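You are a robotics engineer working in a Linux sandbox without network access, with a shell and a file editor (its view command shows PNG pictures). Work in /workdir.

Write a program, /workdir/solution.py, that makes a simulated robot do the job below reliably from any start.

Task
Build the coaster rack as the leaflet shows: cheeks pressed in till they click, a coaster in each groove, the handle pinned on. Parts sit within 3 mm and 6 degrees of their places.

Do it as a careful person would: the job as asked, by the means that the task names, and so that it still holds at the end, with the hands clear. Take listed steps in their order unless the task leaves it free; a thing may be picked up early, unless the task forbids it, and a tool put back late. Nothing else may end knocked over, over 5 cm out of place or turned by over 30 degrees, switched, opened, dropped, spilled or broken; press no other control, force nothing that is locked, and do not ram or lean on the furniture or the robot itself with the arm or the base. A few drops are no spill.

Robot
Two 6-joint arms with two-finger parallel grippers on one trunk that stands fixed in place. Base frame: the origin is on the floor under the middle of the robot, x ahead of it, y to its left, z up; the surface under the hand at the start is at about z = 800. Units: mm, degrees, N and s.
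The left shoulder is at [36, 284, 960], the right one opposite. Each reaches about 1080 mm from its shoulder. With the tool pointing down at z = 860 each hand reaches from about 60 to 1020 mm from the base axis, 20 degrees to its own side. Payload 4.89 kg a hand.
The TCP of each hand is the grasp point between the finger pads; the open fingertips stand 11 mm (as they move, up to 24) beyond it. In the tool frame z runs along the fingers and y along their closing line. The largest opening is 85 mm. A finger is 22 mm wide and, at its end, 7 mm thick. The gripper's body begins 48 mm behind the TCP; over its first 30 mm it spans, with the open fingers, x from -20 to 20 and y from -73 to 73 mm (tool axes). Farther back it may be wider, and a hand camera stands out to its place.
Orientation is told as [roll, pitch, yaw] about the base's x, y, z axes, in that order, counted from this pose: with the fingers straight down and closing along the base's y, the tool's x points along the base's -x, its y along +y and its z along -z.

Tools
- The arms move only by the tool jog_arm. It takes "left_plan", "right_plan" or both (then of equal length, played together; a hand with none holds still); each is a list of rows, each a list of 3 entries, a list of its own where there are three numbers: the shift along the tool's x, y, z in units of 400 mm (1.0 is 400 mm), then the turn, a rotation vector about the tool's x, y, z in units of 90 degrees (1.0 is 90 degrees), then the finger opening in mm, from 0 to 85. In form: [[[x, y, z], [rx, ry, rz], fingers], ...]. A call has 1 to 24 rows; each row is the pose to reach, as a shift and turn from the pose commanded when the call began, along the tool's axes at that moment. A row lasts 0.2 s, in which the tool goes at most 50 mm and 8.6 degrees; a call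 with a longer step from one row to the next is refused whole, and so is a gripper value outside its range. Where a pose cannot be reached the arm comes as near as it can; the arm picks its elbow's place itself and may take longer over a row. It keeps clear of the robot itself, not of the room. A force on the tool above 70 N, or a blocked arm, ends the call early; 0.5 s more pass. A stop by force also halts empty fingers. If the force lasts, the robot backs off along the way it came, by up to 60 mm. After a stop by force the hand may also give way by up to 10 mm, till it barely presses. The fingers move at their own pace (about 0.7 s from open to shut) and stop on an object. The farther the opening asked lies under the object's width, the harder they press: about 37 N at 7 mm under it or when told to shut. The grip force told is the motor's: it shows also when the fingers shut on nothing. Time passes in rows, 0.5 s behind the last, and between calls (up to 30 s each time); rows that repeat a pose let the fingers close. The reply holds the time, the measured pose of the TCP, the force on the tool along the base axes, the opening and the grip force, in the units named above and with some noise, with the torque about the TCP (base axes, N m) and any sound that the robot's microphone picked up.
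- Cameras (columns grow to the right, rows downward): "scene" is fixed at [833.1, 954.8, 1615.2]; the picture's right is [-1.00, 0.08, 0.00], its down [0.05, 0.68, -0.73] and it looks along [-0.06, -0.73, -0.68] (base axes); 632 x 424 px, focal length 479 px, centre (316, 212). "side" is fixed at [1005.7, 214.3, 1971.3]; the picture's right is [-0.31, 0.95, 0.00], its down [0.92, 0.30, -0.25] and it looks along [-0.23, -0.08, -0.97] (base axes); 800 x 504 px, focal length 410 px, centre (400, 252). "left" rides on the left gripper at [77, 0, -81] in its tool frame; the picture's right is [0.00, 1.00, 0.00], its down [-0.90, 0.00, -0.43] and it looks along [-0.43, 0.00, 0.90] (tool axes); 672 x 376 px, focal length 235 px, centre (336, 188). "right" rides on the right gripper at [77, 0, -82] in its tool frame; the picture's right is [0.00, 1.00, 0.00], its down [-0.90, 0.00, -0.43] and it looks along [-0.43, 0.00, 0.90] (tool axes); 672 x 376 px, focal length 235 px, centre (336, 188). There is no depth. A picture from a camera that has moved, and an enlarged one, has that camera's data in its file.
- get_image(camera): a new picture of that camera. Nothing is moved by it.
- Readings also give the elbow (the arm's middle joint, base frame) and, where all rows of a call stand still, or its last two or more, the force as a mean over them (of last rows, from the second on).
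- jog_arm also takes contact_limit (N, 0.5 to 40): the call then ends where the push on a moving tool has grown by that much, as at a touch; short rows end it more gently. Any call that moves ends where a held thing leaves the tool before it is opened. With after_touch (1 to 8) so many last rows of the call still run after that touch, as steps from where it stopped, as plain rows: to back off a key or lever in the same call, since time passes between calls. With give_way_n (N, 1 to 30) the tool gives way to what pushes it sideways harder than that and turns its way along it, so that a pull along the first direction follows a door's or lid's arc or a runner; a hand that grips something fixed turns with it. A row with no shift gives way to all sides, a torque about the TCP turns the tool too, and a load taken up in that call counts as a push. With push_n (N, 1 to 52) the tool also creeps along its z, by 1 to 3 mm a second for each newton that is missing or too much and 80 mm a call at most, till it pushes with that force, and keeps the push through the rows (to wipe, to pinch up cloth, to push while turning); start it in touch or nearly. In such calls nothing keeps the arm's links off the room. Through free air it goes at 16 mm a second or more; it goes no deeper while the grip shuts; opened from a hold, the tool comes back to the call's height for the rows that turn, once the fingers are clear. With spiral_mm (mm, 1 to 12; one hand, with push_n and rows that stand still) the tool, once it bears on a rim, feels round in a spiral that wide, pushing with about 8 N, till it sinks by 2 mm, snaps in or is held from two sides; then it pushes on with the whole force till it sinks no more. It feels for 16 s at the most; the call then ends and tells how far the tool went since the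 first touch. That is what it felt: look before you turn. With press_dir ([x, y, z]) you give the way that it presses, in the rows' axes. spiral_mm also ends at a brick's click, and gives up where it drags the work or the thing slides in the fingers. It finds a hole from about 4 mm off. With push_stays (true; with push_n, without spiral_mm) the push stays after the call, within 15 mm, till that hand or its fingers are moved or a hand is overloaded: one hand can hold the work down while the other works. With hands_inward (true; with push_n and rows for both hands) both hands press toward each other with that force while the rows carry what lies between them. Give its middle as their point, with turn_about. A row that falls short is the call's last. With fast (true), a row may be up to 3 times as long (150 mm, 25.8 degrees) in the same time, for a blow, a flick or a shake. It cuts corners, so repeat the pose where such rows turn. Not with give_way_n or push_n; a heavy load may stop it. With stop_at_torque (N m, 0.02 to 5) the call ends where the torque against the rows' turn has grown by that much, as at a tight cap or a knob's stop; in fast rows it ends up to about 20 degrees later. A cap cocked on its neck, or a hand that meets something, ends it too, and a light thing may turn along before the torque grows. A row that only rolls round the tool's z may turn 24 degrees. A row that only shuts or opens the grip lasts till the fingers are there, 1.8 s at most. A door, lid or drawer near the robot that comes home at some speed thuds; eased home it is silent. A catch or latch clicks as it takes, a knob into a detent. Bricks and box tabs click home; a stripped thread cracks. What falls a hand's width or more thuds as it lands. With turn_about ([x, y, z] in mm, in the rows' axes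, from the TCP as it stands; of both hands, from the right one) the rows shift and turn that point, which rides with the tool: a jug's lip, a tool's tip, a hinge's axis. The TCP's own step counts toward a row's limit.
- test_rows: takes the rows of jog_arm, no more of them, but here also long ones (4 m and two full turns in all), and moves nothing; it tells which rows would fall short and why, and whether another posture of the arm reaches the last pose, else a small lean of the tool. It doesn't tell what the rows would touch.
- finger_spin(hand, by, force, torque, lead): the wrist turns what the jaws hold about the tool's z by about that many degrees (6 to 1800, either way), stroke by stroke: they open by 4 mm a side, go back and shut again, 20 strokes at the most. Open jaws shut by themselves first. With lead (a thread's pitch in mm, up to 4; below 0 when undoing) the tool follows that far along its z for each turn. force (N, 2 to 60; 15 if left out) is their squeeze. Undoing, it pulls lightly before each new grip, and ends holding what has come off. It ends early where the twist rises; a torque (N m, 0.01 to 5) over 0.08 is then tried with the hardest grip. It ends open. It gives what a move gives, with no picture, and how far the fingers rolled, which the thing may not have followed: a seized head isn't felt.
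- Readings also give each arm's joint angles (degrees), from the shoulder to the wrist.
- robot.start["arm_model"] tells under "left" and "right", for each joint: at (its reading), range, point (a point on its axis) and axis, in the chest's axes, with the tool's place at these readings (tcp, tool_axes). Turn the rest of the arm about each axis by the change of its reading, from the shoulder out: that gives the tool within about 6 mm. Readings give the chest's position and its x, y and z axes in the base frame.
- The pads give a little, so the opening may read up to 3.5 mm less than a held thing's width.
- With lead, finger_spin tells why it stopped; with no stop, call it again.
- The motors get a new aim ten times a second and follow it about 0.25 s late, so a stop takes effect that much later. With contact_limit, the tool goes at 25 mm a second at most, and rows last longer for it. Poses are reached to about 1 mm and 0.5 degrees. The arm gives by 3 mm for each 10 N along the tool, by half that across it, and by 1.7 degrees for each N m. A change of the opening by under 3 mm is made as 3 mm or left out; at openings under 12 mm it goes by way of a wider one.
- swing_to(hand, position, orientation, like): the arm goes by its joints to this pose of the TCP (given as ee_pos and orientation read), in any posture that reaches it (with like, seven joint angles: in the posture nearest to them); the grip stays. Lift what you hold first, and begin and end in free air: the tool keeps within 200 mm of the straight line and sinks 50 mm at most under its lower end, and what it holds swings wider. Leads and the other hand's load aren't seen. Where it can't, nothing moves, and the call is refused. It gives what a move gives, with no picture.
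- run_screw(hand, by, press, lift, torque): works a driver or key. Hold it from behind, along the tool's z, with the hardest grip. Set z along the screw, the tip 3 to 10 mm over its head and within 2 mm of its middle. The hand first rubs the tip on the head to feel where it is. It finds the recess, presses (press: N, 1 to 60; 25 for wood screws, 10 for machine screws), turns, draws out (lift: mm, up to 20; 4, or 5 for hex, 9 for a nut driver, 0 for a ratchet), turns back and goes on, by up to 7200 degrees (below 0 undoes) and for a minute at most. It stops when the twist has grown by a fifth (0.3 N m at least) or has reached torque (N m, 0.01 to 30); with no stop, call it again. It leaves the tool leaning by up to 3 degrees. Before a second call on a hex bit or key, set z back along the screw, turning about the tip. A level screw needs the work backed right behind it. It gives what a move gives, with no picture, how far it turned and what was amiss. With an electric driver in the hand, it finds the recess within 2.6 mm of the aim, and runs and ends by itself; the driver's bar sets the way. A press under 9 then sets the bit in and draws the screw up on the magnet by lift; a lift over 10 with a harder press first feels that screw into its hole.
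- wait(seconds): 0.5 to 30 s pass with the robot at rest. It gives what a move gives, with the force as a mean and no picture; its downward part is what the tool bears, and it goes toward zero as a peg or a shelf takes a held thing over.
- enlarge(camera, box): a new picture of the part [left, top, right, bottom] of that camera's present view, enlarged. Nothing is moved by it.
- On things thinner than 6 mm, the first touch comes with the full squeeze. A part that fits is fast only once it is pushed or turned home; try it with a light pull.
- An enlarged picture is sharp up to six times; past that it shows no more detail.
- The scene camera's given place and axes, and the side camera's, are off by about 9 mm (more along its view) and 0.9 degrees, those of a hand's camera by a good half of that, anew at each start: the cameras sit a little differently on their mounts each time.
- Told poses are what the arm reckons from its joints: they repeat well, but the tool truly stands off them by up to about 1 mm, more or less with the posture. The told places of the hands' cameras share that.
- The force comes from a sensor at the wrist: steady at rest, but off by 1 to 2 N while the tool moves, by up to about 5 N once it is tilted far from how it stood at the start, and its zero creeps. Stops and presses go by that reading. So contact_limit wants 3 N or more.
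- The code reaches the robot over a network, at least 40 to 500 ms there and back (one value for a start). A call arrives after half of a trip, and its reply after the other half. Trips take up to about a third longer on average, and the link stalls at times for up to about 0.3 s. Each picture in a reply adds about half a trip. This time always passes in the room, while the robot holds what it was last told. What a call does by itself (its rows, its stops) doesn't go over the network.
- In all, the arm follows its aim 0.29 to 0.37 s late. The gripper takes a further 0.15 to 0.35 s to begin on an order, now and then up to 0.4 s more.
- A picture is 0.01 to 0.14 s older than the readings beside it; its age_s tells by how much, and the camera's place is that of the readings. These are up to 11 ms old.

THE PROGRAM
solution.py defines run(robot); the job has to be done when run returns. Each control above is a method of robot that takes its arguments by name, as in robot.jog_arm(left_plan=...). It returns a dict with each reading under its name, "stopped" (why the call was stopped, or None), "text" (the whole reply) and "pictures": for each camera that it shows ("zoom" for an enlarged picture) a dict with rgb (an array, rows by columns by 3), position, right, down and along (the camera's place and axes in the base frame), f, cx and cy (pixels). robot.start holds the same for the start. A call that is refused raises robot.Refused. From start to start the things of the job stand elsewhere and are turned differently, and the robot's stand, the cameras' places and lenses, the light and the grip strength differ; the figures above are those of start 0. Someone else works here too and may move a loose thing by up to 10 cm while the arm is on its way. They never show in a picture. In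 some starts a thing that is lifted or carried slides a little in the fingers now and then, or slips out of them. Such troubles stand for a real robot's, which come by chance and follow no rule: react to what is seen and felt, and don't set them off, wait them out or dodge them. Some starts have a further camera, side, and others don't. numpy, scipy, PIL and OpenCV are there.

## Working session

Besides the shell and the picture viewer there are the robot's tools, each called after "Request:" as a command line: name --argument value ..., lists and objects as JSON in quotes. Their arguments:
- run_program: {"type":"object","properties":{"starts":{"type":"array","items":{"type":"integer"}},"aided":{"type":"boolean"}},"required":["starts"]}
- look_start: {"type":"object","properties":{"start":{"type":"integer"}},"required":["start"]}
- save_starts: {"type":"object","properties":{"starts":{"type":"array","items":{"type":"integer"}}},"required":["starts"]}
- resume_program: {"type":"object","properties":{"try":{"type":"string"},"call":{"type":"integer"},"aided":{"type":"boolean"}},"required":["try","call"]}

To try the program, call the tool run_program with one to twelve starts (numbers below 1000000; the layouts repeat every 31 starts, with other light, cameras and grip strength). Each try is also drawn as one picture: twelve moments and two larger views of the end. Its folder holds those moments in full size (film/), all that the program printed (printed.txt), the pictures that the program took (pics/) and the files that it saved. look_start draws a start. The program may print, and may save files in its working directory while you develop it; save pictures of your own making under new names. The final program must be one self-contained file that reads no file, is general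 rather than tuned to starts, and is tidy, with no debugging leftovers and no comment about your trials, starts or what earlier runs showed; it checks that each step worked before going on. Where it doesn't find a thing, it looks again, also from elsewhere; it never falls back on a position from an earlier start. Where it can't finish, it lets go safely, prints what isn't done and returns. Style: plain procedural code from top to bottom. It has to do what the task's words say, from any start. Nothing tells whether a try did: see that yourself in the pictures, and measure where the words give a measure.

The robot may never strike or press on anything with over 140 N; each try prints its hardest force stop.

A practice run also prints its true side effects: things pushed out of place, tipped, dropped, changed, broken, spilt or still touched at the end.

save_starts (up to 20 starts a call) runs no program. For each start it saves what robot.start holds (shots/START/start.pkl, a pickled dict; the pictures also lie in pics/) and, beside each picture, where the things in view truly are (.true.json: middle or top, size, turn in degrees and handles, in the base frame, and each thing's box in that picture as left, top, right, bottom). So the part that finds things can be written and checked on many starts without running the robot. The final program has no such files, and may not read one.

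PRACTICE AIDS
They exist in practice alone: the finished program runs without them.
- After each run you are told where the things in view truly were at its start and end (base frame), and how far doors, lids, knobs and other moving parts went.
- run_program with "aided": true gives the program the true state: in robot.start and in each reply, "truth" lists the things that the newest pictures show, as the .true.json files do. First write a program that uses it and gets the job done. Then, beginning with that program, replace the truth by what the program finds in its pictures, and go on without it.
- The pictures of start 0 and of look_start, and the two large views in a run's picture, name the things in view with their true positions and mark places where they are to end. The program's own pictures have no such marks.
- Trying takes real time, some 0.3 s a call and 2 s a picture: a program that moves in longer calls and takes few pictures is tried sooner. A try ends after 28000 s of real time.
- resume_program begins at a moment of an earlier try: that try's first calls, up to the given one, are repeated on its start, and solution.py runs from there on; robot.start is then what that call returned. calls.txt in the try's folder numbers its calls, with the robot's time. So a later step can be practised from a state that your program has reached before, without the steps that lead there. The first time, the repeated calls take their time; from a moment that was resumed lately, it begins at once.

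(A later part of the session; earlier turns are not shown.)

```bash
cd /workdir; ls; cat build.sh; wc -l src/*; cat src/a_base.py src/b_arm.py src/c_shapes.py
```

```text
__pycache__
build.sh
cal.pkl
cal0.npy
cloud.npy
ex1.py
ex10.py
ex11.py
ex2.py
ex3.py
ex4.py
ex5.py
ex6.py
ex7.py
ex8.py
ex9.py
lib0.py
lib1.py
lib2.py
pics
runs
shots
solution.py
src
start0
t1.py
t10.py
t2.py
t3.py
t4.py
t5.py
t6.py
t7.py
t8.py
t9.py
tools
view
#!/bin/sh
cd /workdir
if [ "$1" = final ]; then cat src/[a-y]_*.py | grep -v '#DEV' > solution.py; else cat src/[a-z]_*.py > solution.py; fi
python3 -m py_compile solution.py && wc -l solution.py
   55 src/a_base.py
  114 src/b_arm.py
  138 src/c_shapes.py
  162 src/d_see.py
   76 src/e_sweep.py
   66 src/f_kinds.py
  155 src/g_room.py
  139 src/h_look.py
  160 src/i_carry.py
  204 src/j_build.py
   12 src/z_dev.py
 1281 total
import functools
import itertools
from types import SimpleNamespace

import cv2
import numpy as np
from scipy.ndimage import maximum_filter1d
from scipy.sparse import coo_matrix
from scipy.sparse.csgraph import dijkstra
from scipy.spatial.transform import Rotation


class Stuck(Exception):
    """The job cannot go on."""


# ---------------------------------------------------------------- frames

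def frame(x=0, y=0, z=0, yaw=0, pitch=0, roll=0):
    pose = np.eye(4)
    pose[:3, :3] = Rotation.from_euler('xyz', [roll, pitch, yaw], degrees=True).as_matrix()
    pose[:3, 3] = x, y, z
    return pose


def twist(six):
    """The pose of a shift (mm) and a rotation vector (degrees)."""
    pose = np.eye(4)
    pose[:3, :3] = cv2.Rodrigues(np.radians(np.asarray(six[3:], float)))[0]
    pose[:3, 3] = six[:3]
    return pose


def untwist(pose):
    return np.r_[pose[:3, 3], Rotation.from_matrix(pose[:3, :3]).as_rotvec(degrees=True)]


def place(pose, points):
    return np.asarray(points, float) @ pose[:3, :3].T + pose[:3, 3]


def shifted(pose, shift):
    return frame(*shift) @ pose


def gap(a, b):
    """Distance and angle between two poses."""
    six = untwist(inv(a) @ b)
    return norm(six[:3]), norm(six[3:])


inv, norm = np.linalg.inv, np.linalg.norm
DOWN = frame(pitch=180)
UP = np.array([0., 0., 1.])
NOTHING = np.zeros((0, 4, 4))


# ---------------------------------------------------------------- the arms

def measured(job, side=None):
    side = side or job.side
    roll, pitch, yaw = job.reading[side + '_orientation']
    return inv(job.origin) @ frame(*job.reading[side + '_ee_pos'], yaw, pitch, roll) @ DOWN


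def arm_chain(job, joints):
    """The tool's pose and each joint's point and axis at these joint angles."""
    model, pose, points, axes = job.arm, inv(job.origin) @ job.chest, [], []
    for point, axis, turn in zip(np.array(model['point']), np.array(model['axis']), joints - model['at']):
        points.append(place(pose, point))
        axes.append(pose[:3, :3] @ axis)
        pose = pose @ twist([*point, *(axis * turn)]) @ twist([*-point, 0, 0, 0])
    tool = np.eye(4)
    tool[:3, :3], tool[:3, 3] = np.transpose(model['tool_axes']), model['tcp']
    return pose @ tool, np.array(points), np.array(axes)


def solve_joints(job, pose):
    """Joint angles for a tool pose in the arm's present posture, or None."""
    joints = np.array(job.reading[job.side + '_joint angles'], float)
    for _ in range(25):
        tool, points, axes = arm_chain(job, joints)
        miss = np.r_[pose[:3, 3] - tool[:3, 3],
                     200 * Rotation.from_matrix(pose[:3, :3] @ tool[:3, :3].T).as_rotvec()]
        if norm(miss) < 1:
            joints[6] = (joints[6] + 180) % 360 - 180
            low, high = np.transpose(job.arm['range'])
            margin = np.minimum(3, high - low)
            return joints if np.all((joints >= low + margin) & (joints <= high - margin)) else None
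        slopes = np.c_[np.cross(axes, tool[:3, 3] - points), 200 * axes].T
        change = np.degrees(np.linalg.solve(slopes.T @ slopes + 50 * np.eye(7), slopes.T @ miss))
        joints += np.clip(change, -STRIDE, STRIDE)
    return None


STRIDE = np.array([20, 12, 0, 15, 20, 20, 90])


def between(start, end, step):
    """Evenly spaced poses on the straight way from start to end."""
    six = untwist(inv(start) @ end)
    count = int(max(1, np.ceil(norm(six[:3]) / step), np.ceil(norm(six[3:]) / 8)))
    return [start @ twist(six * k / count) for k in range(1, count + 1)]


def rows_to(start, poses, opening):
    sixes = [untwist(inv(start) @ pose) for pose in poses]
    return [[(six[:3] / 400).tolist(), (six[3:] / 90).tolist(), float(opening)] for six in sixes]


def jog(job, way, opening=None, step=35, hold=2, free=False, side=None, **options):
    """Moves the tool through the poses of way; tells whether it got to the end.

    Rows count from the commanded pose, so that pose is kept in job.aim. With
    free, the way ends in free air and the aim is drawn toward the reading.
    """
    side = side or job.side
    if opening is not None:
        job.opening[side] = opening
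    poses = [job.aim[side]]
    for pose in way:
        poses += between(poses[-1], pose, step)
    poses = poses[1:] + poses[-1:] * hold
    while poses:
        start = job.aim[side]
        count = min(len(poses), 24 if len(poses) <= 24 else 21)
        while gap(start, poses[count - 1])[1] > 150:
            count -= 1
        batch, poses = poses[:count], poses[count:]
        job.reading = job.robot.jog_arm(**{side + '_plan': rows_to(start, batch, job.opening[side])}, **options)
        job.heard += str(job.reading.get('heard') or '')
        now = measured(job, side)
        note(job, 'stop', str(job.reading['stopped'])[:110], job.reading[side + '_wrist_force']) if job.reading['stopped'] else 0  #DEV
        note(job, 'short', job.reading['text'][-300:]) if any('out of reach' in key for key in job.reading) else 0  #DEV
        if 'left the tool' in (job.reading['stopped'] or ''):
            job.aim[side] = now
            return False
        if job.reading['stopped']:
            line = [fine for a, b in zip([start] + batch, batch) for fine in [a] + between(a, b, .25)]
            job.aim[side] = min(line, key=lambda pose: norm(pose[:3, 3] - now[:3, 3]))
            return False
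        if any('out of reach' in key for key in job.reading):
            job.aim[side] = now
            return False
        job.aim[side] = batch[-1]
    if free:
        error = untwist(inv(job.aim[side]) @ now)
        share = 1 if norm(error[:3]) > 1.3 or norm(error[3:]) > .7 else .4
        job.aim[side] = job.aim[side] @ twist(share * error)
    return True


def set_fingers(job, opening):
    jog(job, [job.aim[job.side]], opening, hold=1)
    return job.reading[job.side + '_gripper_width']


def swing(job, start, end):
    """The poses that the tool passes when its joints go evenly from start to end, with their angles; or None."""
    first, last = solve_joints(job, start), solve_joints(job, end)
    if first is None or last is None:
        return None
    count = int(max(abs(last - first).max() / 8, gap(start, end)[0] / 30)) + 1
    angles = np.linspace(first, last, count + 1)[1:]
    return [arm_chain(job, joints)[0] for joints in angles[:-1]] + [end], angles


def lifted(pose, height):
    return shifted(pose, UP * max(0, height - pose[2, 3]))


# ---------------------------------------------------------------- shapes

def box(x0, x1, y0, y1, z0, z1):
    """A box, as the matrix that maps the cube from -1 to 1 onto it."""
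    return frame((x0 + x1) / 2, (y0 + y1) / 2, (z0 + z1) / 2) @ np.diag(
        [abs(x1 - x0) / 2, abs(y1 - y0) / 2, abs(z1 - z0) / 2, 1])


CORNERS = np.array(list(itertools.product((-1, 1), repeat=3)))


def cloud(boxes, spacing):
    """Points all over the faces of the boxes."""
    points = []
    for cube in boxes:
        counts = np.ceil(2 * norm(cube[:3, :3], axis=0) / spacing).astype(int) + 1
        grid = np.array(list(itertools.product(*[np.linspace(-1, 1, count) for count in counts])))
        points.append(place(cube, grid[abs(grid).max(1) == 1]))
    return np.concatenate(points)


def rectangle(u, v, half_u, half_v):
    return [(u - half_u, v - half_v), (u + half_u, v - half_v), (u + half_u, v + half_v), (u - half_u, v + half_v)]


def mirrored(half):
    return half + [(-u, v) for u, v in half[::-1]]


def prism_edges(outline, axis, half):
    """Edges of an anticlockwise outline drawn out along an axis: two ends and two face normals each."""
    along, edges = np.eye(3)[axis], []
    corners = np.insert(np.array(outline, float), axis, 0, axis=1)
    sides = np.diff(outline, axis=0, append=outline[:1])
    normals = np.insert(sides[:, ::-1] * [1, -1] / norm(sides, axis=1)[:, None], axis, 0, axis=1)
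    for i in range(len(outline)):
        j = (i + 1) % len(outline)
        for out in (along, -along):
            edges.append([corners[i] + half * out, corners[j] + half * out, normals[i], out])
        if sides[i, 0] * sides[j, 1] > sides[i, 1] * sides[j, 0]:
            edges.append([corners[j] - half * along, corners[j] + half * along, normals[i], normals[j]])
    return edges


def hole_edges(outline, axis, level):
    corners = np.insert(np.array(outline, float), axis, level, axis=1)
    out = np.eye(3)[axis] * np.sign(level)
    return [[a, b, out, out] for a, b in zip(corners, np.roll(corners, 1, axis=0))]


def bar_edges(profile, axis):
    """Edges of a bar along an axis whose oblong section follows a profile of (place, half width, half depth)."""
    profile = np.array([(profile[0][0], 0, 0), *profile, (profile[-1][0], 0, 0)], float)
    steps, edges = np.diff(profile, axis=0), []
    faces = []
    for side in (1, 2):
        normals = np.zeros_like(steps)
        normals[:, 0], normals[:, side] = -steps[:, side], steps[:, 0] + 1e-9
        faces.append(normals / norm(normals, axis=1)[:, None])
        for i in range(1, len(steps)):
            before, after = faces[-1][i - 1:i + 1]
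            if before @ after < .99:
                flip = [1, 1, -1] if side == 1 else [1, -1, 1]
                edges += [np.array([profile[i], profile[i] * flip, before, after]) * [1, s, s] for s in (1, -1)]
    for i, signs in itertools.product(range(len(steps)), itertools.product((1, -1), repeat=2)):
        if faces[0][i] @ faces[1][i] < .9:
            edges.append(np.array([profile[i], profile[i + 1], faces[0][i], faces[1][i]]) * [1, *signs])
    return list(np.roll(edges, axis, axis=2))


def shape(edges, boxes):
    return SimpleNamespace(edges=np.array(edges, float), boxes=np.array(boxes))


def combined(members):
    """One shape out of several (shape, pose)."""
    edges = [np.concatenate([place(pose, one.edges[:, :2]), one.edges[:, 2:] @ pose[:3, :3].T], axis=1)
             for one, pose in members]
    return shape(np.concatenate(edges), np.concatenate([pose @ one.boxes for one, pose in members]))


# The parts, each about its middle; the pin about the middle of its head, with its tip toward +x.
FOOT = shape(
    prism_edges(mirrored([(95, -10), (95, 10), (51.5, 10), (51.5, -2), (38.5, -2), (38.5, 10),
                          (21.5, 10), (21.5, -2), (8.5, -2), (8.5, 10)]), 1, 28)
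    + hole_edges(rectangle(79, 0, 6.3, 16.3), 2, 10) + hole_edges(rectangle(-79, 0, 6.3, 16.3), 2, 10),
    [box(-95, 95, -28, 28, -10, -2)] + [box(a, b, -28, 28, -3, 10) for a, b in
                                        ((-95, -51.5), (-38.5, -21.5), (-8.5, 8.5), (21.5, 38.5), (51.5, 95))])
CHEEK = shape(
    bar_edges([(-72, 6, 16), (-61, 6, 16), (-61, 6, 28), (39, 6, 28), (39, 6, 12), (70, 6, 12), (72, 4, 10)], 2)
    + hole_edges(rectangle(0, 55.6, 4.5, 4.5), 0, 6) + hole_edges(rectangle(0, 55.6, 4.5, 4.5), 0, -6),
    [box(-6, 6, -28, 28, -61, 39), box(-6, 6, -12, 12, 38, 70), box(-4, 4, -10, 10, 69, 72),
     box(-6, 6, -16, 16, -72, -60)])
COASTER = shape(prism_edges(rectangle(0, 0, 47.5, 47.5), 0, 6), [box(-6, 6, -47.5, 47.5, -47.5, 47.5)])
HANDLE = shape(
    prism_edges(rectangle(0, 0, 95, 22), 2, 6)
    + [edge for x in (-79, 79) for z in (-6, 6) for edge in hole_edges(rectangle(x, 0, 6.5, 12.5), 2, z)],
    [box(-72.5, 72.5, -22, 22, -6, 6)] + [cube for side in (-1, 1) for cube in (
        box(side * 85.5, side * 95, -22, 22, -6, 6), box(-95, 95, side * 12.5, side * 22, -6, 6))])
PIN = shape(
    bar_edges([(-7.5, 7, 7), (-6.5, 8, 8), (6.5, 8, 8), (7.5, 7, 7), (7.5, 4, 4), (41.5, 4, 4), (43.5, 2.3, 2.3)], 0),
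    [box(-6.5, 6.5, -8, 8, -8, 8), box(-7.5, 7.5, -7, 7, -7, 7), box(7, 41.5, -4, 4, -4, 4)])

# The kit as it is delivered, in the frame of its board: x toward the cheeks, y toward the back, z from the bench.
FOOT_HOME = frame(0, -28, 19)
CHEEK_HOMES = [frame(x, 0, 84) for x in (156, 204)]
COASTER_HOMES = [frame(x, 0, 59.5) for x in (-161, -197, -233, -269)]
KIT = combined([(FOOT, FOOT_HOME)] + [(CHEEK, home) for home in CHEEK_HOMES]
               + [(COASTER, home) for home in COASTER_HOMES])
FIXTURES = np.array(
    [box(-300, 300, -92, 92, 0, 9), box(138, 222, -27, 27, 9, 23), box(-286, -143, -30, 30, 9, 23)]
    + [box(side * 62, side * 104, -65, 9, 9, 17) for side in (-1, 1)]
    + [box(x - 4, x + 4, 40, 87, 9, 16) for x in (-50, 50)]
    + [box(x - 5, x + 5, y - 11, y + 11, 9, 13) for x, y in ((254, 40), (278, -40))])


def finger_reach(opening):
    """How far the fingertips stand beyond the TCP."""
    return np.interp(opening, [24, 44, 55, 70, 85], [24, 22.5, 20, 16.5, 11])


def hand_boxes(opening):
    half, tip = opening / 2, finger_reach(opening)
    links = np.interp(opening, [0, 85], [58, 73])
    boxes = [box(-20, 20, -38, 38, -80, -48)]
    for side in (-1, 1):
        boxes += [box(-11, 11, side * half, side * (half + 7), tip - 38, tip),
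                  box(-9, 9, side * (half + 6), side * (half + 13), tip - 40, tip - 6),
                  box(-17, 17, side * (half + 3), side * (half + 13.5), tip - 60, tip - 38),
                  box(-14, 14, side * (half + 13), side * (half + 31), tip - 60, tip - 45),
                  box(-20, 20, side * 12, side * max(half + 31, (half + 31 + links) / 2), -62, tip - 60),
                  box(-20, 20, side * 12, side * links, -88, -62)]
    return np.array(boxes)


WRIST = np.array([box(-42, 42, -42, 42, -190, -78), box(40, 100, -18, 18, -120, -76), box(-60, -36, -15, 15, -125, -80)])
```

```bash
cd /workdir; cat src/d_see.py src/e_sweep.py src/f_kinds.py
```

```text
# ---------------------------------------------------------------- seeing

def make_view(picture, hand=None):
    """A picture with its camera; where that rides on the working hand, hand holds the boxes of the gripper."""
    camera = np.eye(4)
    u, _, v = np.linalg.svd(np.transpose([picture['right'], picture['down'], picture['along']]))
    camera[:3, :3], camera[:3, 3] = u @ v, picture['position']
    return SimpleNamespace(rgb=np.asarray(picture['rgb'], np.float32), camera=camera, f=picture['f'],
                           centre=np.array([picture['cx'], picture['cy']]), hand=hand)


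def eye(job, view):
    return inv(job.origin) @ view.camera @ (np.eye(4) if view.hand is None else job.lens)


def pixels(view, seen):
    """Array positions (column, row) of points given in the camera's frame."""
    return view.centre - .5 + view.f * seen[..., :2] / np.maximum(seen[..., 2:], 1e-3)


def inside(view, spots, border=0):
    return np.all((spots >= border) & (spots <= np.array(view.rgb.shape[1::-1]) - 1 - border), axis=-1)


def sample(image, spots):
    flat = spots.reshape(len(spots), -1, 2).astype(np.float32)
    values = cv2.remap(image, flat[..., 0], flat[..., 1], cv2.INTER_LINEAR, borderMode=cv2.BORDER_REPLICATE)
    return values.reshape(spots.shape[:-1] + image.shape[2:])


def hidden(points, origin, boxes):
    """Which points one of the boxes hides from origin."""
    mask = np.zeros(len(points), bool)
    for cube, half in zip(inv(boxes), norm(boxes[:, :3, :3], axis=1)):
        start = place(cube, points)
        ray = place(cube, origin) - start + 1e-9
        near, far = (.3 / half - 1 - start) / ray, (1 - .3 / half - start) / ray
        mask |= np.maximum(np.minimum(near, far).max(1), 0) < np.minimum(np.maximum(near, far).min(1), 1)
    return mask


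def edge_points(job, view, model, pose, blockers):
    """Points on the model's edges that the view shows: place, direction, edge number, whether on the outline."""
    camera = eye(job, view)
    a, b, normal1, normal2 = model.edges.transpose(1, 0, 2)
    sight = place(inv(pose), camera[:3, 3]) - (a + b) / 2
    distance = norm(sight, axis=1)
    facing = np.array([(normal1 * sight).sum(1), (normal2 * sight).sum(1)]) / distance
    length = norm(np.cross(b - a, sight), axis=1) / distance ** 2 * view.f
    counts = np.where(facing.max(0) > .03, np.minimum(np.maximum(length // 7, np.minimum(length // 3.5, 3)), 30), 0).astype(int)
    number = np.repeat(np.arange(len(counts)), counts)
    share = (np.arange(len(number)) - np.repeat(np.cumsum(counts) - counts, counts) + 1) / (counts[number] + 1)
    points = a[number] + share[:, None] * (b - a)[number]
    world = place(pose, points)
    keep = inside(view, pixels(view, place(inv(camera) @ pose, points)), 5)
    boxes = [pose @ model.boxes, blockers]
    if view.hand is not None:
        boxes.append(inv(job.origin) @ view.hand)
    keep[keep] = ~hidden(world[keep], camera[:3, 3], np.concatenate(boxes))
    direction = (b - a) / norm(b - a, axis=1)[:, None]
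    return points[keep], direction[number[keep]], number[keep], (facing.min(0) < .03)[number[keep]]


def colour_steps(view, spots, across, reach):
    """The strength of the step in colour at each half pixel across each spot, and those offsets."""
    offsets = np.arange(-np.ceil(reach) - 2, np.ceil(reach) + 2.1, .5)
    along = across[:, ::-1] * [1, -1]
    grid = (spots[:, None, None] + offsets[:, None, None] * across[:, None, None]
            + np.arange(-2, 3)[:, None] * along[:, None, None])
    profile = np.sqrt(sample(view.rgb, grid).mean(2) + 16)
    return norm(profile[:, 3:] - profile[:, :-3], axis=2), offsets[:-3] + .75


def best_slide(view, spots, across, reach):
    """The slide of all spots together that brings the most of them onto edges."""
    steps, offsets = colour_steps(view, spots, across, 1.5 * reach)
    line = np.linspace(-reach, reach, 2 * min(int(reach), 20) + 1)
    slides = np.array(list(itertools.product(line, line)))
    columns = np.round(2 * (across @ slides.T - offsets[0])).astype(int)
    votes = np.take_along_axis(cv2.GaussianBlur(np.minimum(steps, 1.5), (0, 1), max(1.5, reach / 10)), columns, 1).mean(0)
    return slides[np.argmax(votes * (1 - .1 * (norm(slides, axis=1) / reach) ** 2))]


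def find_edges(view, spots, across, reach):
    """Searches up to reach pixels across each spot for an edge: its offset and its strength."""
    steps, offsets = colour_steps(view, spots, across, reach)
    peak = (steps[:, 1:-1] >= steps[:, :-2]) & (steps[:, 1:-1] > steps[:, 2:]) & (abs(offsets[1:-1]) <= reach + .5)
    merit = peak * np.sqrt(steps[:, 1:-1]) * np.exp(-.5 * (offsets[1:-1] / reach) ** 2)
    best, row = merit.argmax(1) + 1, np.arange(len(spots))
    before, top, after = steps[row, best - 1], steps[row, best], steps[row, best + 1]
    offset = offsets[best] + .25 * (before - after) / np.minimum(before - 2 * top + after, -1e-6)
    return offset, np.where(merit.max(1) > 0, top, 0)


def fit(job, views, model, pose, play, reaches, blockers, pivot=None, lens_play=1e-4):
    """Draws the model's pose onto the edges in the views.

    play is how far the pose may be off (mm and degrees along pivot's axes) and
    reaches how far to search in each round (mm). With lens_play the camera's
    seat on the hand is corrected as well. Returns the pose and the share of
    the model's visible edges that the pictures bear out.
    """
    pivot = pose if pivot is None else pivot
    carried, lens = inv(pivot) @ pose, job.lens
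    stiffness = np.diag(1 / np.r_[play, np.ones(6) * lens_play] ** 2)
    change, support = np.zeros(12), 0
    for reach in reaches:
        slopes, misses, weights, limits, borne = [], [], [], [], []
        for view in views:
            points, directions, number, outline = edge_points(job, view, model, pose, blockers)
            if len(points) < 3:
                continue
            to_camera = inv(eye(job, view)) @ pose
            seen = place(to_camera, points)
            spots = pixels(view, seen)
            along = pixels(view, place(to_camera, points + .1 * directions)) - spots
            across = along[:, ::-1] * [-1, 1] / norm(along, axis=1)[:, None]
            scale = view.f / seen[:, 2]
            span, slide = max(2., reach * np.median(scale)), np.zeros(2)
            if reach > 5:
                span, slide = max(2., span / 4), best_slide(view, spots, across, span)
            offset, strength = find_edges(view, spots + slide, across, span)
            offset += across @ slide
            pull = scale[:, None] * np.c_[across, -(across * seen[:, :2]).sum(1) / seen[:, 2]]
            on_pivot = pull @ (to_camera @ inv(carried))[:3, :3]
            slopes.append(np.c_[on_pivot, np.radians(np.cross(place(carried, points), on_pivot)),
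                                -pull, -np.radians(np.cross(seen, pull))])
            noise = .3 + .15 * scale
            crowd = np.maximum(1, np.bincount(number)[number] / 3) ** .8
            clear = np.clip(strength / .35 - .5, 0, 1)
            worth = np.where(outline, 1, .5) / crowd
            misses.append(offset)
            weights.append(clear * worth / noise ** 2)
            limits.append(np.maximum(noise, span / 4))
            borne.append(np.c_[clear * np.exp(-(offset / noise / 2) ** 2), worth])
        if not slopes:
            return pose, 0
        slopes, misses, weights, limits, borne = map(np.concatenate, (slopes, misses, weights, limits, borne))
        support = borne[:, 0] @ borne[:, 1] / (borne[:, 1].sum() + 1)
        step = np.zeros(12)
        for spread in (20, 6, 3, 2, 1, 1):
            trust = weights / (1 + ((misses - slopes @ step) / (spread * limits)) ** 2) ** 2
            step = np.linalg.solve(slopes.T @ (slopes * trust[:, None]) + stiffness,
                                   slopes.T @ (trust * misses) - stiffness @ change)
        change += step
        pose, job.lens = pivot @ twist(change[:6]) @ carried, lens @ twist(change[6:])
    return pose, support


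def best_fit(job, views, model, starts, play, reaches, blockers, pivot=None, lens_play=1e-4, enough=1):
    """Fits from each start in turn, till one is good enough, and keeps the best."""
    lens, results = job.lens, []
    for start in starts:
        job.lens = lens
        pose, support = fit(job, views, model, start, play, reaches, blockers, pivot, lens_play)
        results.append((pose, support, job.lens))
        if support >= enough:
            break
    pose, support, job.lens = max(results, key=lambda result: result[1])
    return pose, support


def ramp(value, zero, one):
    return np.clip((value - zero) / (one - zero), 0, 1)


GREY, PINE, OILED, WALNUT = range(4)


def tints(view):
    """How much each pixel looks like bare bench or board, pine, oiled wood and the pins' dark wood."""
    light = np.log(cv2.GaussianBlur(view.rgb, (0, 0), .7) + 8)
    hues = -np.diff(light, axis=2)
    lit, white = hues[light.mean(2) > 4][::5], np.array([.05, .05])
    for spread in (.25, .15, .1, .1):
        near = lit[norm(lit - white, axis=1) < spread]
        white = np.median(near, axis=0) if len(near) else white
    red, yellow = (hues - white).transpose(2, 0, 1)
    wood = ramp(yellow, .1, .22) * ramp(red - yellow, .02, -.06)
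    return np.dstack([ramp(np.hypot(red, yellow), .2, .1), wood * ramp(red, .27, .2), wood * ramp(red, .17, .24),
                      ramp(red - .6 * abs(yellow), .04, .11) * ramp(red, .45, .33)]).astype(np.float32)


def open_ground(job, view, boxes):
    """The pixels that none of the boxes covers."""
    mask = np.ones(view.rgb.shape[:2], np.float32)
    if view.hand is not None:
        boxes = np.concatenate([boxes, inv(job.origin) @ view.hand])
    for cube in inv(eye(job, view)) @ boxes:
        corners = place(cube, CORNERS)
        if corners[:, 2].min() > 1:
            cv2.fillConvexPoly(mask, cv2.convexHull(pixels(view, corners).round().astype(np.int32)), 0)
    return mask


def marks_at(tint, weight, xs, ys, zs):
    """Marks (x, y, z, tint, weight) on a grid that share one weight."""
    points = np.array(list(itertools.product(xs, ys, zs)), float)
    return np.c_[points, np.full(len(points), tint), np.full(len(points), weight / len(points))]


def sweep(job, views, marks, centre, half, cell, yaws, blockers=NOTHING, count=1, apart=30):
    """The best poses, with their scores, of a pattern of coloured marks that is slid and turned around centre."""
    rim = int(norm(marks[:, :2], axis=1).max() / cell) + 2
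    size = np.array(half) // cell
    grid = np.dstack(np.meshgrid(*[np.arange(-n - rim, n + rim + 1) * cell for n in size], [0]))
    grid = grid.reshape(grid.shape[0], -1, 3)
    pictures = [np.dstack([2 * tints(view) - 1, np.ones(view.rgb.shape[:2], np.float32)])
                * open_ground(job, view, blockers)[..., None] for view in views]
    layers = {}
    for z in set(marks[:, 2]):
        total = 0
        for view, picture in zip(views, pictures):
            spots = pixels(view, place(inv(eye(job, view)) @ centre, grid + UP * z))
            total = total + sample(picture, spots) * inside(view, spots)[..., None]
        layers[z] = np.ascontiguousarray((total[..., :4] / np.maximum(total[..., 4:], 1)).transpose(2, 0, 1))
    scores = np.zeros((len(yaws), 2 * size[1] + 1, 2 * size[0] + 1), np.float32)
    for score, yaw in zip(scores, yaws):
        cells = np.round(place(frame(yaw=yaw), marks[:, :3])[:, :2] / cell).astype(int) + rim
        for (i, j), (z, tint, weight) in zip(cells, marks[:, 2:]):
            score += np.float32(weight) * layers[z][int(tint), j:j + score.shape[0], i:i + score.shape[1]]
    best, turn, found = scores.max(0), scores.argmax(0), []
    for _ in range(count):
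        j, i = np.unravel_index(best.argmax(), best.shape)
        found.append((centre @ frame(*(np.array([i, j]) - size) * cell, 0, yaws[turn[j, i]]), float(best[j, i])))
        cv2.circle(best, (int(i), int(j)), apart // cell, -9, -1)
    return found


KIT_MARKS = np.concatenate([
    marks_at(PINE, .25, range(-90, 91, 20), (-50, -28, -6), (25,)),
    marks_at(PINE, .2, (156, 204), (-20, 0, 20), (45, 75, 105)),
    marks_at(OILED, .25, (-161, -197, -233, -269), (-40, 0, 40), (45, 75, 105)),
    marks_at(GREY, .15, range(-100, 101, 20), (-68, 14), (20,)),
    marks_at(GREY, .1, (-108, 108), (-50, -28, -6), (20,)),
    marks_at(GREY, .05, range(-280, 281, 40), (-85,), (9,))])


# ---------------------------------------------------------------- the kinds of parts

@functools.cache
def hand_cloud(*openings):
    return np.concatenate([cloud(hand_boxes(opening), 7) for opening in openings] + [cloud(WRIST, 11)])


def make_kind(holds, **facts):
    """holds are rows of the fingertips' place in the part, the hand's heading and tilt, its opening and a cost."""
    holds = [SimpleNamespace(pose=frame(*tips, heading, tilt) @ frame(z=finger_reach(facts['width'])) @ DOWN,
                             opening=opening, cost=cost) for tips, heading, tilt, opening, cost in holds]
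    return SimpleNamespace(holds=holds, cloud=cloud(facts['shape'].boxes, 4), **facts)


def plate_marks(tint, half, heights):
    return np.concatenate([marks_at(tint, .7, (-3, 3), np.linspace(-half, half, 7), heights),
                           marks_at(tint, -.3, (0,), (-half - 16, half + 16), heights)])


# twins: turns that leave the part the same.  gives: degrees it may be left to roll as the fingers close.
# leans: pitches and rolls it may rest at.  bite: the least overlap of the pads.  base: the patch it stands on.
# way and lead: in which direction it goes home, and from how far.  sideways: the axes across that direction.
CHEEK_KIND = make_kind(
    name='cheek', shape=CHEEK, width=12, twins=[frame(), frame(yaw=180)], askew=([0], [0]), leans=([0], [0]),
    holds=[((0, 0, 36), 90, tilt, 26, -tilt / 4) for tilt in (0, -8, -16)],
    marks=plate_marks(PINE, 20, (40, 75, 110)), bite=14, base=(12, 22), perch=9, plain=99, way=-UP, lead=21, sideways=np.eye(3)[[0, 1]])
COASTER_KIND = make_kind(
    name='coaster', shape=COASTER, width=12, askew=([0], [0]), leans=([0], [0]),
    twins=[frame(yaw=yaw, roll=roll) for yaw in (0, 180) for roll in (0, 90, 180, 270)],
    holds=[((0, y, 47.5 - depth), 90, tilt, 20, (33 - depth) / 3 - y / 20 - tilt / 12)
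           for y in (0, -16, -30, -37) for depth in (33, 28, 23, 18) for tilt in (0, -8, -14, -20, -27)],
    marks=plate_marks(OILED, 40, (30, 60, 90)), bite=9, base=(12, 52), perch=9, plain=99, way=-UP, lead=22, sideways=np.eye(3)[[0, 1]] * [1, .3, 1])
HANDLE_KIND = make_kind(
    name='handle', shape=HANDLE, width=44, askew=([3, 12, 21], [0]), leans=(range(-12, 13, 2), range(-36, 37, 3)),
    twins=[frame(yaw=yaw, roll=roll) for yaw in (0, 180) for roll in (0, 180)],
    holds=[((x, 0, z), heading, tilt, opening, abs(x) / 20 + .7 * (z + 3) * (z > -3) + abs(tilt) / 10 + (55 - opening) / 3)
           for x in (0, -20, 20, -38, 38, -55, 55, -72, 72) for z in (-3, -1, 1, -5.5, -8) for heading in (0, 180)
           for tilt in (0, -14, 14) for opening in (55, 50)],
    marks=np.concatenate([marks_at(PINE, .7, range(-90, 91, 10), (-15, -5, 5, 15), (20,)),
                          marks_at(PINE, -.15, range(-90, 91, 10), (-32, 32), (20,)),
                          marks_at(PINE, -.15, (-104, 104), (-15, -5, 5, 15), (20,))]),
    bite=3.5, base=(22, 22), perch=23, plain=1.2, way=-UP, lead=42, sideways=np.eye(3)[[0, 1]])
PIN_KIND = make_kind(
    name='pin', shape=PIN, width=16, askew=([10, 25, 45], [0, -18, 18, -36, 36]), leans=(range(-11, 28, 2), range(-45, 45, 9)),
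    twins=[frame(roll=roll) for roll in (0, 90, 180, 270)],
    holds=[((-5, 0, z), heading, tilt, opening, (z + 4) / 2 + (180 - heading) / 120 + abs(tilt) / 12 + (30 - opening) / 5)
           for z in (-4, -2, 0, 2, 3.5) for heading in (180, 0) for tilt in range(-30, 31, 10) for opening in (30, 23)],
    marks=np.concatenate([marks_at(WALNUT, .35, (-5, 0, 5), (-6, -2, 2, 6), (13,)),
                          marks_at(WALNUT, .35, range(10, 39, 3), (-1.5, 1.5), (13,)),
                          marks_at(WALNUT, -.15, range(15, 44, 4), (-9, 9), (13,)),
                          marks_at(WALNUT, -.075, (-6, 0, 6), (-15, 15), (13,)),
                          marks_at(WALNUT, -.075, (-15, 52), (-5, 0, 5), (13,))]),
    bite=3.5, base=(50, 16), perch=9, plain=1.6, way=np.array([1., 0, 0]), lead=43, sideways=np.eye(3)[[2, 1]] * 1.3)


def make_parts():
    """The parts in the leaflet's order, each with where it is delivered and where it may go."""
    holes = [frame(102.5, -28, 145.4, 180), frame(-102.5, -28, 145.4)]
    rows = ([(CHEEK_KIND, home, [frame(x, -28, 90)]) for home, x in zip(CHEEK_HOMES, (-79, 79))]
            + [(COASTER_KIND, home, [frame(x, -28, 64.5)]) for home, x in zip(COASTER_HOMES, (45, -45, 15, -15))]
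            + [(HANDLE_KIND, None, [frame(0, -28, 135)]), (PIN_KIND, None, holes), (PIN_KIND, None, holes)])
    return [SimpleNamespace(kind=kind, pose=pose, goals=goals, step=step, sure=pose is not None, done=False,
                            goal=None, clicked=False)
            for step, (kind, pose, goals) in enumerate(rows)]
```

```bash
cd /workdir; cat src/g_room.py src/h_look.py
```

```text
# ---------------------------------------------------------------- room to move

# To be kept clear of: the leaflet's stand at one end of the board, and the tray, press and post behind it.
SURROUNDINGS = np.array(
    [box(-620, -319, y, 440, 0, 1.73 * (y + 125)) for y in range(-123, 30, 3)]
    + [box(-319, -53, 159, 440, 0, 46), box(-620, 700, 295, 440, 0, 220), box(135, 200, 146, 440, 0, 9),
       box(168, 199, 149, 440, 0, 40), box(260, 360, 156, 440, 0, 8), box(238, 376, 166, 440, 0, 48),
       box(140, 250, 186, 440, 0, 215), box(135, 700, 200, 440, 0, 220), box(374, 700, 165, 440, 0, 250),
       box(422, 700, 115, 440, 0, 700), box(438, 700, 78, 440, 0, 700)])
MAP_CORNER, MAP_SIZE = np.array([-620, -440]), np.array([1320, 880])
BALL = 52 * np.array([place(frame(yaw=yaw, pitch=pitch), -UP) for yaw in range(0, 360, 45) for pitch in (15, 50, 90)])


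def other_boxes(job, part=None, step=0):
    """The boxes of the foot and of all parts but this one, as they stand now or will stand at a later step."""
    boxes = [FOOT_HOME @ FOOT.boxes]
    for other in job.parts:
        pose = other.pose
        if other.step < step and not other.done and other.kind is not PIN_KIND:
            pose = other.goals[0]
        if other is not part and pose is not None:
            boxes.append(pose @ other.kind.shape.boxes)
    return np.concatenate(boxes)


def make_room(*boxes):
    """Height maps of the workplace with these boxes, in millimetre cells, widened by several margins."""
    heights = np.zeros(MAP_SIZE[::-1], np.float32)
    for corners in sorted((place(cube, CORNERS) for cube in np.concatenate([SURROUNDINGS, FIXTURES, *boxes])),
                          key=lambda corners: corners[:, 2].max()):
        outline = cv2.convexHull(np.round(corners[:, :2] - MAP_CORNER).astype(np.int32))
        cv2.fillConvexPoly(heights, outline, corners[:, 2].max())
    return {margin: cv2.dilate(heights, cv2.getStructuringElement(cv2.MORPH_ELLIPSE, (2 * margin + 1,) * 2))
            for margin in (0, 1, 3, 6, 12)}


def heights_at(heights, points):
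    cells = np.clip(np.round(points[..., :2] - MAP_CORNER).astype(int), 0, MAP_SIZE - 1)
    return heights[cells[..., 1], cells[..., 0]]


def sunk(heights, points):
    """By how much the points would have to rise to be above the heights."""
    return (heights_at(heights, points) - points[..., 2]).max(-1)


def crowding(room, points):
    """What it costs to have the points there: nothing in the open, without limit where they touch."""
    cost = 0
    for margin, tighter in ((12, .7), (6, 2), (3, 5), (1, np.inf)):
        if sunk(room[margin], points) < -1.5:
            break
        cost = tighter
    return cost


def arm_cloud(job, joints):
    """Points under the forearm and the wrist."""
    tool, points, _ = arm_chain(job, joints)
    spine = [*points[3:6], place(tool, [0, 0, -242]), place(tool, [0, 0, -190])]
    centres = np.concatenate([np.linspace(a, b, int(norm(b - a) / 30) + 2) for a, b in zip(spine, spine[1:])])
    return (centres[:, None] + BALL).reshape(-1, 3)


def reachable(job, room, tool, rise=50):
    """Whether the arm has room and reach for this pose and for one above it."""
    for pose in (tool, shifted(tool, UP * rise)):
        joints = solve_joints(job, pose)
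        if joints is None or not 12 < joints[3] < 158 or sunk(room[6], arm_cloud(job, joints)) > 0:
            return False
    return True


def travel(job, pose, opening=None):
    """Takes the empty hand up, over whatever is in its way and down to the pose."""
    room, start = make_room(other_boxes(job)), job.aim[job.side]
    hand = hand_cloud(job.opening[job.side], opening or job.opening[job.side])
    height = 200 if gap(start, pose)[0] > 40 else 0
    for _ in range(4):
        way = swing(job, lifted(start, height), lifted(pose, height))
        if way is None:
            return False
        lack = max(sunk(room[12], np.concatenate([place(tool, hand), arm_cloud(job, joints)])) for tool, joints in zip(*way))
        if lack < -12:
            if start[2, 3] < height and not jog(job, [lifted(start, height)], hold=0):
                return False
            return jog(job, way[0] + [pose], opening, free=True)
        height = max(height, min(start[2, 3], pose[2, 3])) + lack + 18
    return False


def seats(kind, pose, loosely):
    """The poses that count as this one with the part's top up; loosely, also those a little askew, with their costs."""
    for twin in (pose @ turn for turn in kind.twins):
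        roll = np.degrees(np.arcsin(np.clip(twin[2, 1], -1, 1)))
        if twin[2, 2] > .6:
            for give, yaw in itertools.product(*kind.askew) if loosely else [(kind.askew[0][0], 0)]:
                ease = np.clip(roll, -give, give)
                if give == kind.askew[0][0] or abs(roll) > give - 5:
                    yield twin @ frame(roll=-ease, yaw=yaw), (abs(ease) + abs(yaw)) / 8 + abs(roll - ease) / 20


def bite(kind, grip):
    """How far the pads reach down the part's two sides, at the least."""
    points = place(grip, kind.cloud)
    points = points[abs(points[:, 0]) < 11]
    points = points[points[:, 2] < finger_reach(kind.width) + 4]
    if not len(points):
        return 0
    sides = [points[side * points[:, 1] > (side * points[:, 1]).max() - .7, 2].min() for side in (-1, 1)]
    return finger_reach(kind.width) - max(sides)


def plan_hold(job, kind, pose, room, goals=(), dearest=np.inf):
    """The best way to take a part that lies at the pose, such that it can be let go at one of the goals; or None.

    Without goals the part is only to be moved aside, and the fingers may sit askew on it.
    """
    options, ends, holds = [], {}, [hold for hold in kind.holds if hold.cost < dearest]
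    for (seat, seat_cost), (number, hold) in itertools.product(seats(kind, pose, not goals), enumerate(holds)):
        tool = seat @ hold.pose
        cost = hold.cost + seat_cost + crowding(room, place(tool, hand_cloud(hold.opening, kind.width)))
        if not goals:
            options.append((cost, tool, hold, None))
        for which, goal in enumerate(goals if cost < np.inf else ()):
            if (number, which) not in ends:
                ends[number, which] = crowding(room, place(goal @ hold.pose, hand_cloud(kind.width + 4)))
            options.append((cost + ends[number, which] + sum(np.divide(gap(seat, goal), (600, 150))), tool, hold, goal))
    for cost, tool, hold, goal in sorted((option for option in options if option[0] < np.inf), key=lambda option: option[0]):
        grip = inv(hold.pose) if goals else inv(tool) @ pose
        if bite(kind, grip) >= kind.bite and reachable(job, room, tool) and (not goals or suits(job, kind, room, goal, grip)):
            return SimpleNamespace(cost=cost, tool=tool, opening=hold.opening, grip=grip, goal=goal)
    return None


def led_up(kind, goal):
    """Where a part waits before it goes home."""
    return goal @ frame(*-kind.way * kind.lead)


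def suits(job, kind, room, goal, grip):
    """Whether a part that is held so can be brought to the goal and let go there."""
    tool = goal @ inv(grip)
    return (crowding(room, place(tool, hand_cloud(kind.width + 4))) < np.inf and reachable(job, room, tool)
            and reachable(job, room, led_up(kind, goal) @ inv(grip), 15))


def resting(kind, ground, pose, leans=None):
    """The pose that a part at this place and heading comes to rest in."""
    yaw = np.degrees(np.arctan2(pose[1, 0], pose[0, 0]))
    poses = [frame(*pose[:2, 3], 0, yaw, pitch, roll) for pitch, roll in itertools.product(*leans or kind.leans)]
    poses = [shifted(pose, UP * sunk(ground, place(pose, kind.cloud))) for pose in poses]
    return min(poses, key=lambda pose: place(pose, kind.cloud.mean(0))[2])


# ---------------------------------------------------------------- looking for things

def corners_of(kind, pose):
    return np.concatenate([place(pose @ cube, CORNERS) for cube in kind.shape.boxes])


def snap(job, points=None, margin=0):
    """A picture from the working hand; with points, enlarged on them and a margin (mm) round them."""
    if points is None:
        job.reading = job.robot.get_image(camera=job.side)
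        picture = job.reading['pictures'][job.side]
    else:
        seen = place(inv(measured(job) @ job.mount @ job.lens), (points[:, None] + margin * CORNERS).reshape(-1, 3))
        spots, size = pixels(job.wide, seen), np.array(job.wide.rgb.shape[1::-1])
        low, high = np.clip(spots.min(0), 0, size), np.clip(spots.max(0), 0, size)
        half = size / 2 * np.clip(((high - low) / size).max(), 1 / 5, 1)
        middle = np.clip((low + high) / 2, half, size - half)
        job.reading = job.robot.enlarge(camera=job.side, box=[int(edge) for edge in (*middle - half, *middle + half)])
        picture = job.reading['pictures']['zoom']
    view = make_view(picture, job.origin @ measured(job) @ hand_boxes(job.reading[job.side + '_gripper_width']))
    keep(job, view)  #DEV
    return view


def go_over(job, target, distance, heading=90, leans=(0, -10, -20, -30, 12)):
    """Takes the hand's camera to where it sees the target from about this far, clear of the fingers."""
    room = make_room(other_boxes(job))
    for lean in leans:
        pose = frame(*target, heading, lean) @ DOWN @ frame(.122 * distance - 77, 0, 81 - .993 * distance)
        if not crowding(room, place(pose, hand_cloud(85))) and reachable(job, room, pose, 0) and travel(job, pose):
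            return True
    return False


def move_origin(job, pose):
    """From now on, poses count from this place and heading."""
    pose = frame(*pose[:3, 3], np.degrees(np.arctan2(pose[1, 0], pose[0, 0])))
    job.origin = job.origin @ pose
    job.aim = {side: inv(pose) @ aim for side, aim in job.aim.items()}


def kit_guesses(job, cameras):
    """Where the kit may be, in the base frame, by new pictures of these cameras; the likeliest first."""
    guesses = []
    for camera in cameras:
        view = make_view(job.robot.get_image(camera=camera)['pictures'][camera])
        guesses += sweep(job, [view], KIT_MARKS, inv(job.origin) @ frame(550, 100, BENCH_HEIGHT), (550, 800), 8,
                         range(-180, 180, 5), count=2, apart=120)
    note(job, 'guesses', [(untwist(job.origin @ pose)[[0, 1, 5]].round(), round(score, 2)) for pose, score in guesses])  #DEV
    return [job.origin @ pose for pose, score in sorted(guesses, key=lambda guess: -guess[1]) if score > .15]


def find_kit(job):
    """Puts the origin on the kit's board, as a look from above it shows it."""
    fixed = [camera for camera in ('scene', 'side') if camera in job.robot.start['pictures']]
    for cameras in (fixed, [job.side] + fixed):
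        for guess in kit_guesses(job, cameras):
            move_origin(job, inv(job.origin) @ guess)
            if go_over(job, (20, -30, 10), 420):
                (pose, score), = sweep(job, [snap(job)], KIT_MARKS, np.eye(4), (180, 180), 3, range(-18, 19, 2))
                note(job, 'kit', untwist(pose), score)  #DEV
                if score > .5:
                    return move_origin(job, pose)
    raise Stuck('the kit was not found')


def survey(job, places=((-170, -10), (40, -10), (180, -10), (320, -10))):
    return [snap(job) for x, y in places if go_over(job, (x, y, 10), 350)]


def calibrate(job):
    """Fixes the board's place and the camera's seat on the hand from views all round the kit; returns those views."""
    views = survey(job)
    for heading, leans, distance in ((180, (-25, -12), 300), (90, (0, -10, 10), 290), (0, (-25, -12), 300)):
        if go_over(job, (0, -28, 29), distance, heading, leans):
            views += [snap(job), snap(job, place(FOOT_HOME @ FOOT.boxes[0], CORNERS), 30)]
    starts = [frame(x, y, z) for x, y in ((0, 0), (6, 6), (-6, -6), (6, -6), (-6, 6)) for z in (0, -6, 6)]
    for play, reaches in (([12, 12, 3, .03, .03, 2], (14, 10, 8, 6, 4, 3, 2, 1.5)), ([6, 6, 6, .03, .03, 1], (4, 3, 2, 1.5, 1, 1))):
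        pose, support = best_fit(job, views, KIT, starts, play, reaches, FIXTURES,
                                 lens_play=np.array([5, 5, 5, .7, .7, .7]), enough=.72)
        move_origin(job, pose)
        note(job, 'calibrated', untwist(pose), support, untwist(job.lens), len(views))  #DEV
    if support < .5:
        raise Stuck('the kit does not look as the leaflet shows it')
    return views


def colour_places(job, part, views, centre, half):
    """Places round centre where the views show something of the part's colour and outline."""
    found = sweep(job, views, part.kind.marks, centre, half, 2, range(0, 360, 6), other_boxes(job, part), count=2)
    note(job, 'colours', part.kind.name, [(untwist(pose)[[0, 1, 5]].round(), round(score, 2)) for pose, score in found])  #DEV
    return [pose for pose, score in found if score > .25]


def spot(job, part, views):
    """Rough poses of the part anywhere on the free stretch of the bench."""
    ground = make_room(other_boxes(job, part))[0]
    return [resting(part.kind, ground, pose) for pose in colour_places(job, part, views, frame(40, 5), (356, 146))]


def look_closely(job, part):
    """Measures the part's pose from two sides, if it is at or near where it is thought to be."""
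    kind, views, blockers = part.kind, [], np.concatenate([FIXTURES, other_boxes(job, part)])
    top = place(part.pose, kind.cloud[::7]) + UP * 2
    middle = top.mean(0) * [1, 1, 0] + UP * max(10, top[:, 2].mean() - 30)
    shifts = [np.array([x, y, 0]) for y in (-20, -70, 30) for x in (50, -50, 0, 100, -100)]
    shifts.sort(key=lambda shift: round(5 * hidden(top, middle + shift + UP * 290, blockers[len(FIXTURES):]).mean()))
    taken = []
    for shift in shifts:
        if len(views) < 2 and all(norm(shift - other) > 85 for other in taken) and go_over(job, middle + shift, 290):
            taken.append(shift)
            views.append(snap(job, corners_of(kind, part.pose), 28))
    if len(views) < 2:
        return False
    ground, starts = make_room(other_boxes(job, part))[0], [part.pose]
    for near in colour_places(job, part, views, frame(*part.pose[:2, 3]), (40, 40))[:1]:
        for x, y in ((0, 0), (0, 3), (0, -3), (4, 0), (-4, 0)):
            starts += [resting(kind, ground, near @ frame(x, y))]
        starts += [resting(kind, ground, near, ([pitch], [roll])) for pitch in kind.leans[0][::3] for roll in kind.leans[1][::2]]
    pose, support = best_fit(job, views, kind.shape, starts, [6, 6, 6, 12, 8, 8], (4, 3, 2, 1.5, 1, .7), blockers, enough=.85)
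    note(job, 'closely', kind.name, told(job, part, pose), round(support, 2))  #DEV
    if support > .5:
        part.pose, part.sure = pose, True
    return part.sure


def locate(job, part):
    """Finds a part whose pose is in doubt: where it was, else anywhere on the bench, from two sets of viewpoints."""
    if part.pose is not None and look_closely(job, part):
        return
    for places in (((-170, -10), (40, -10), (180, -10), (320, -10)), ((300, 70), (110, 80), (-120, 70), (-60, -90), (240, -90))):
        part.pose = None
        for part.pose in spot(job, part, survey(job, places)):
            if look_closely(job, part):
                return
    part.pose = None
    raise Stuck(f'a {part.kind.name} was not found')
```

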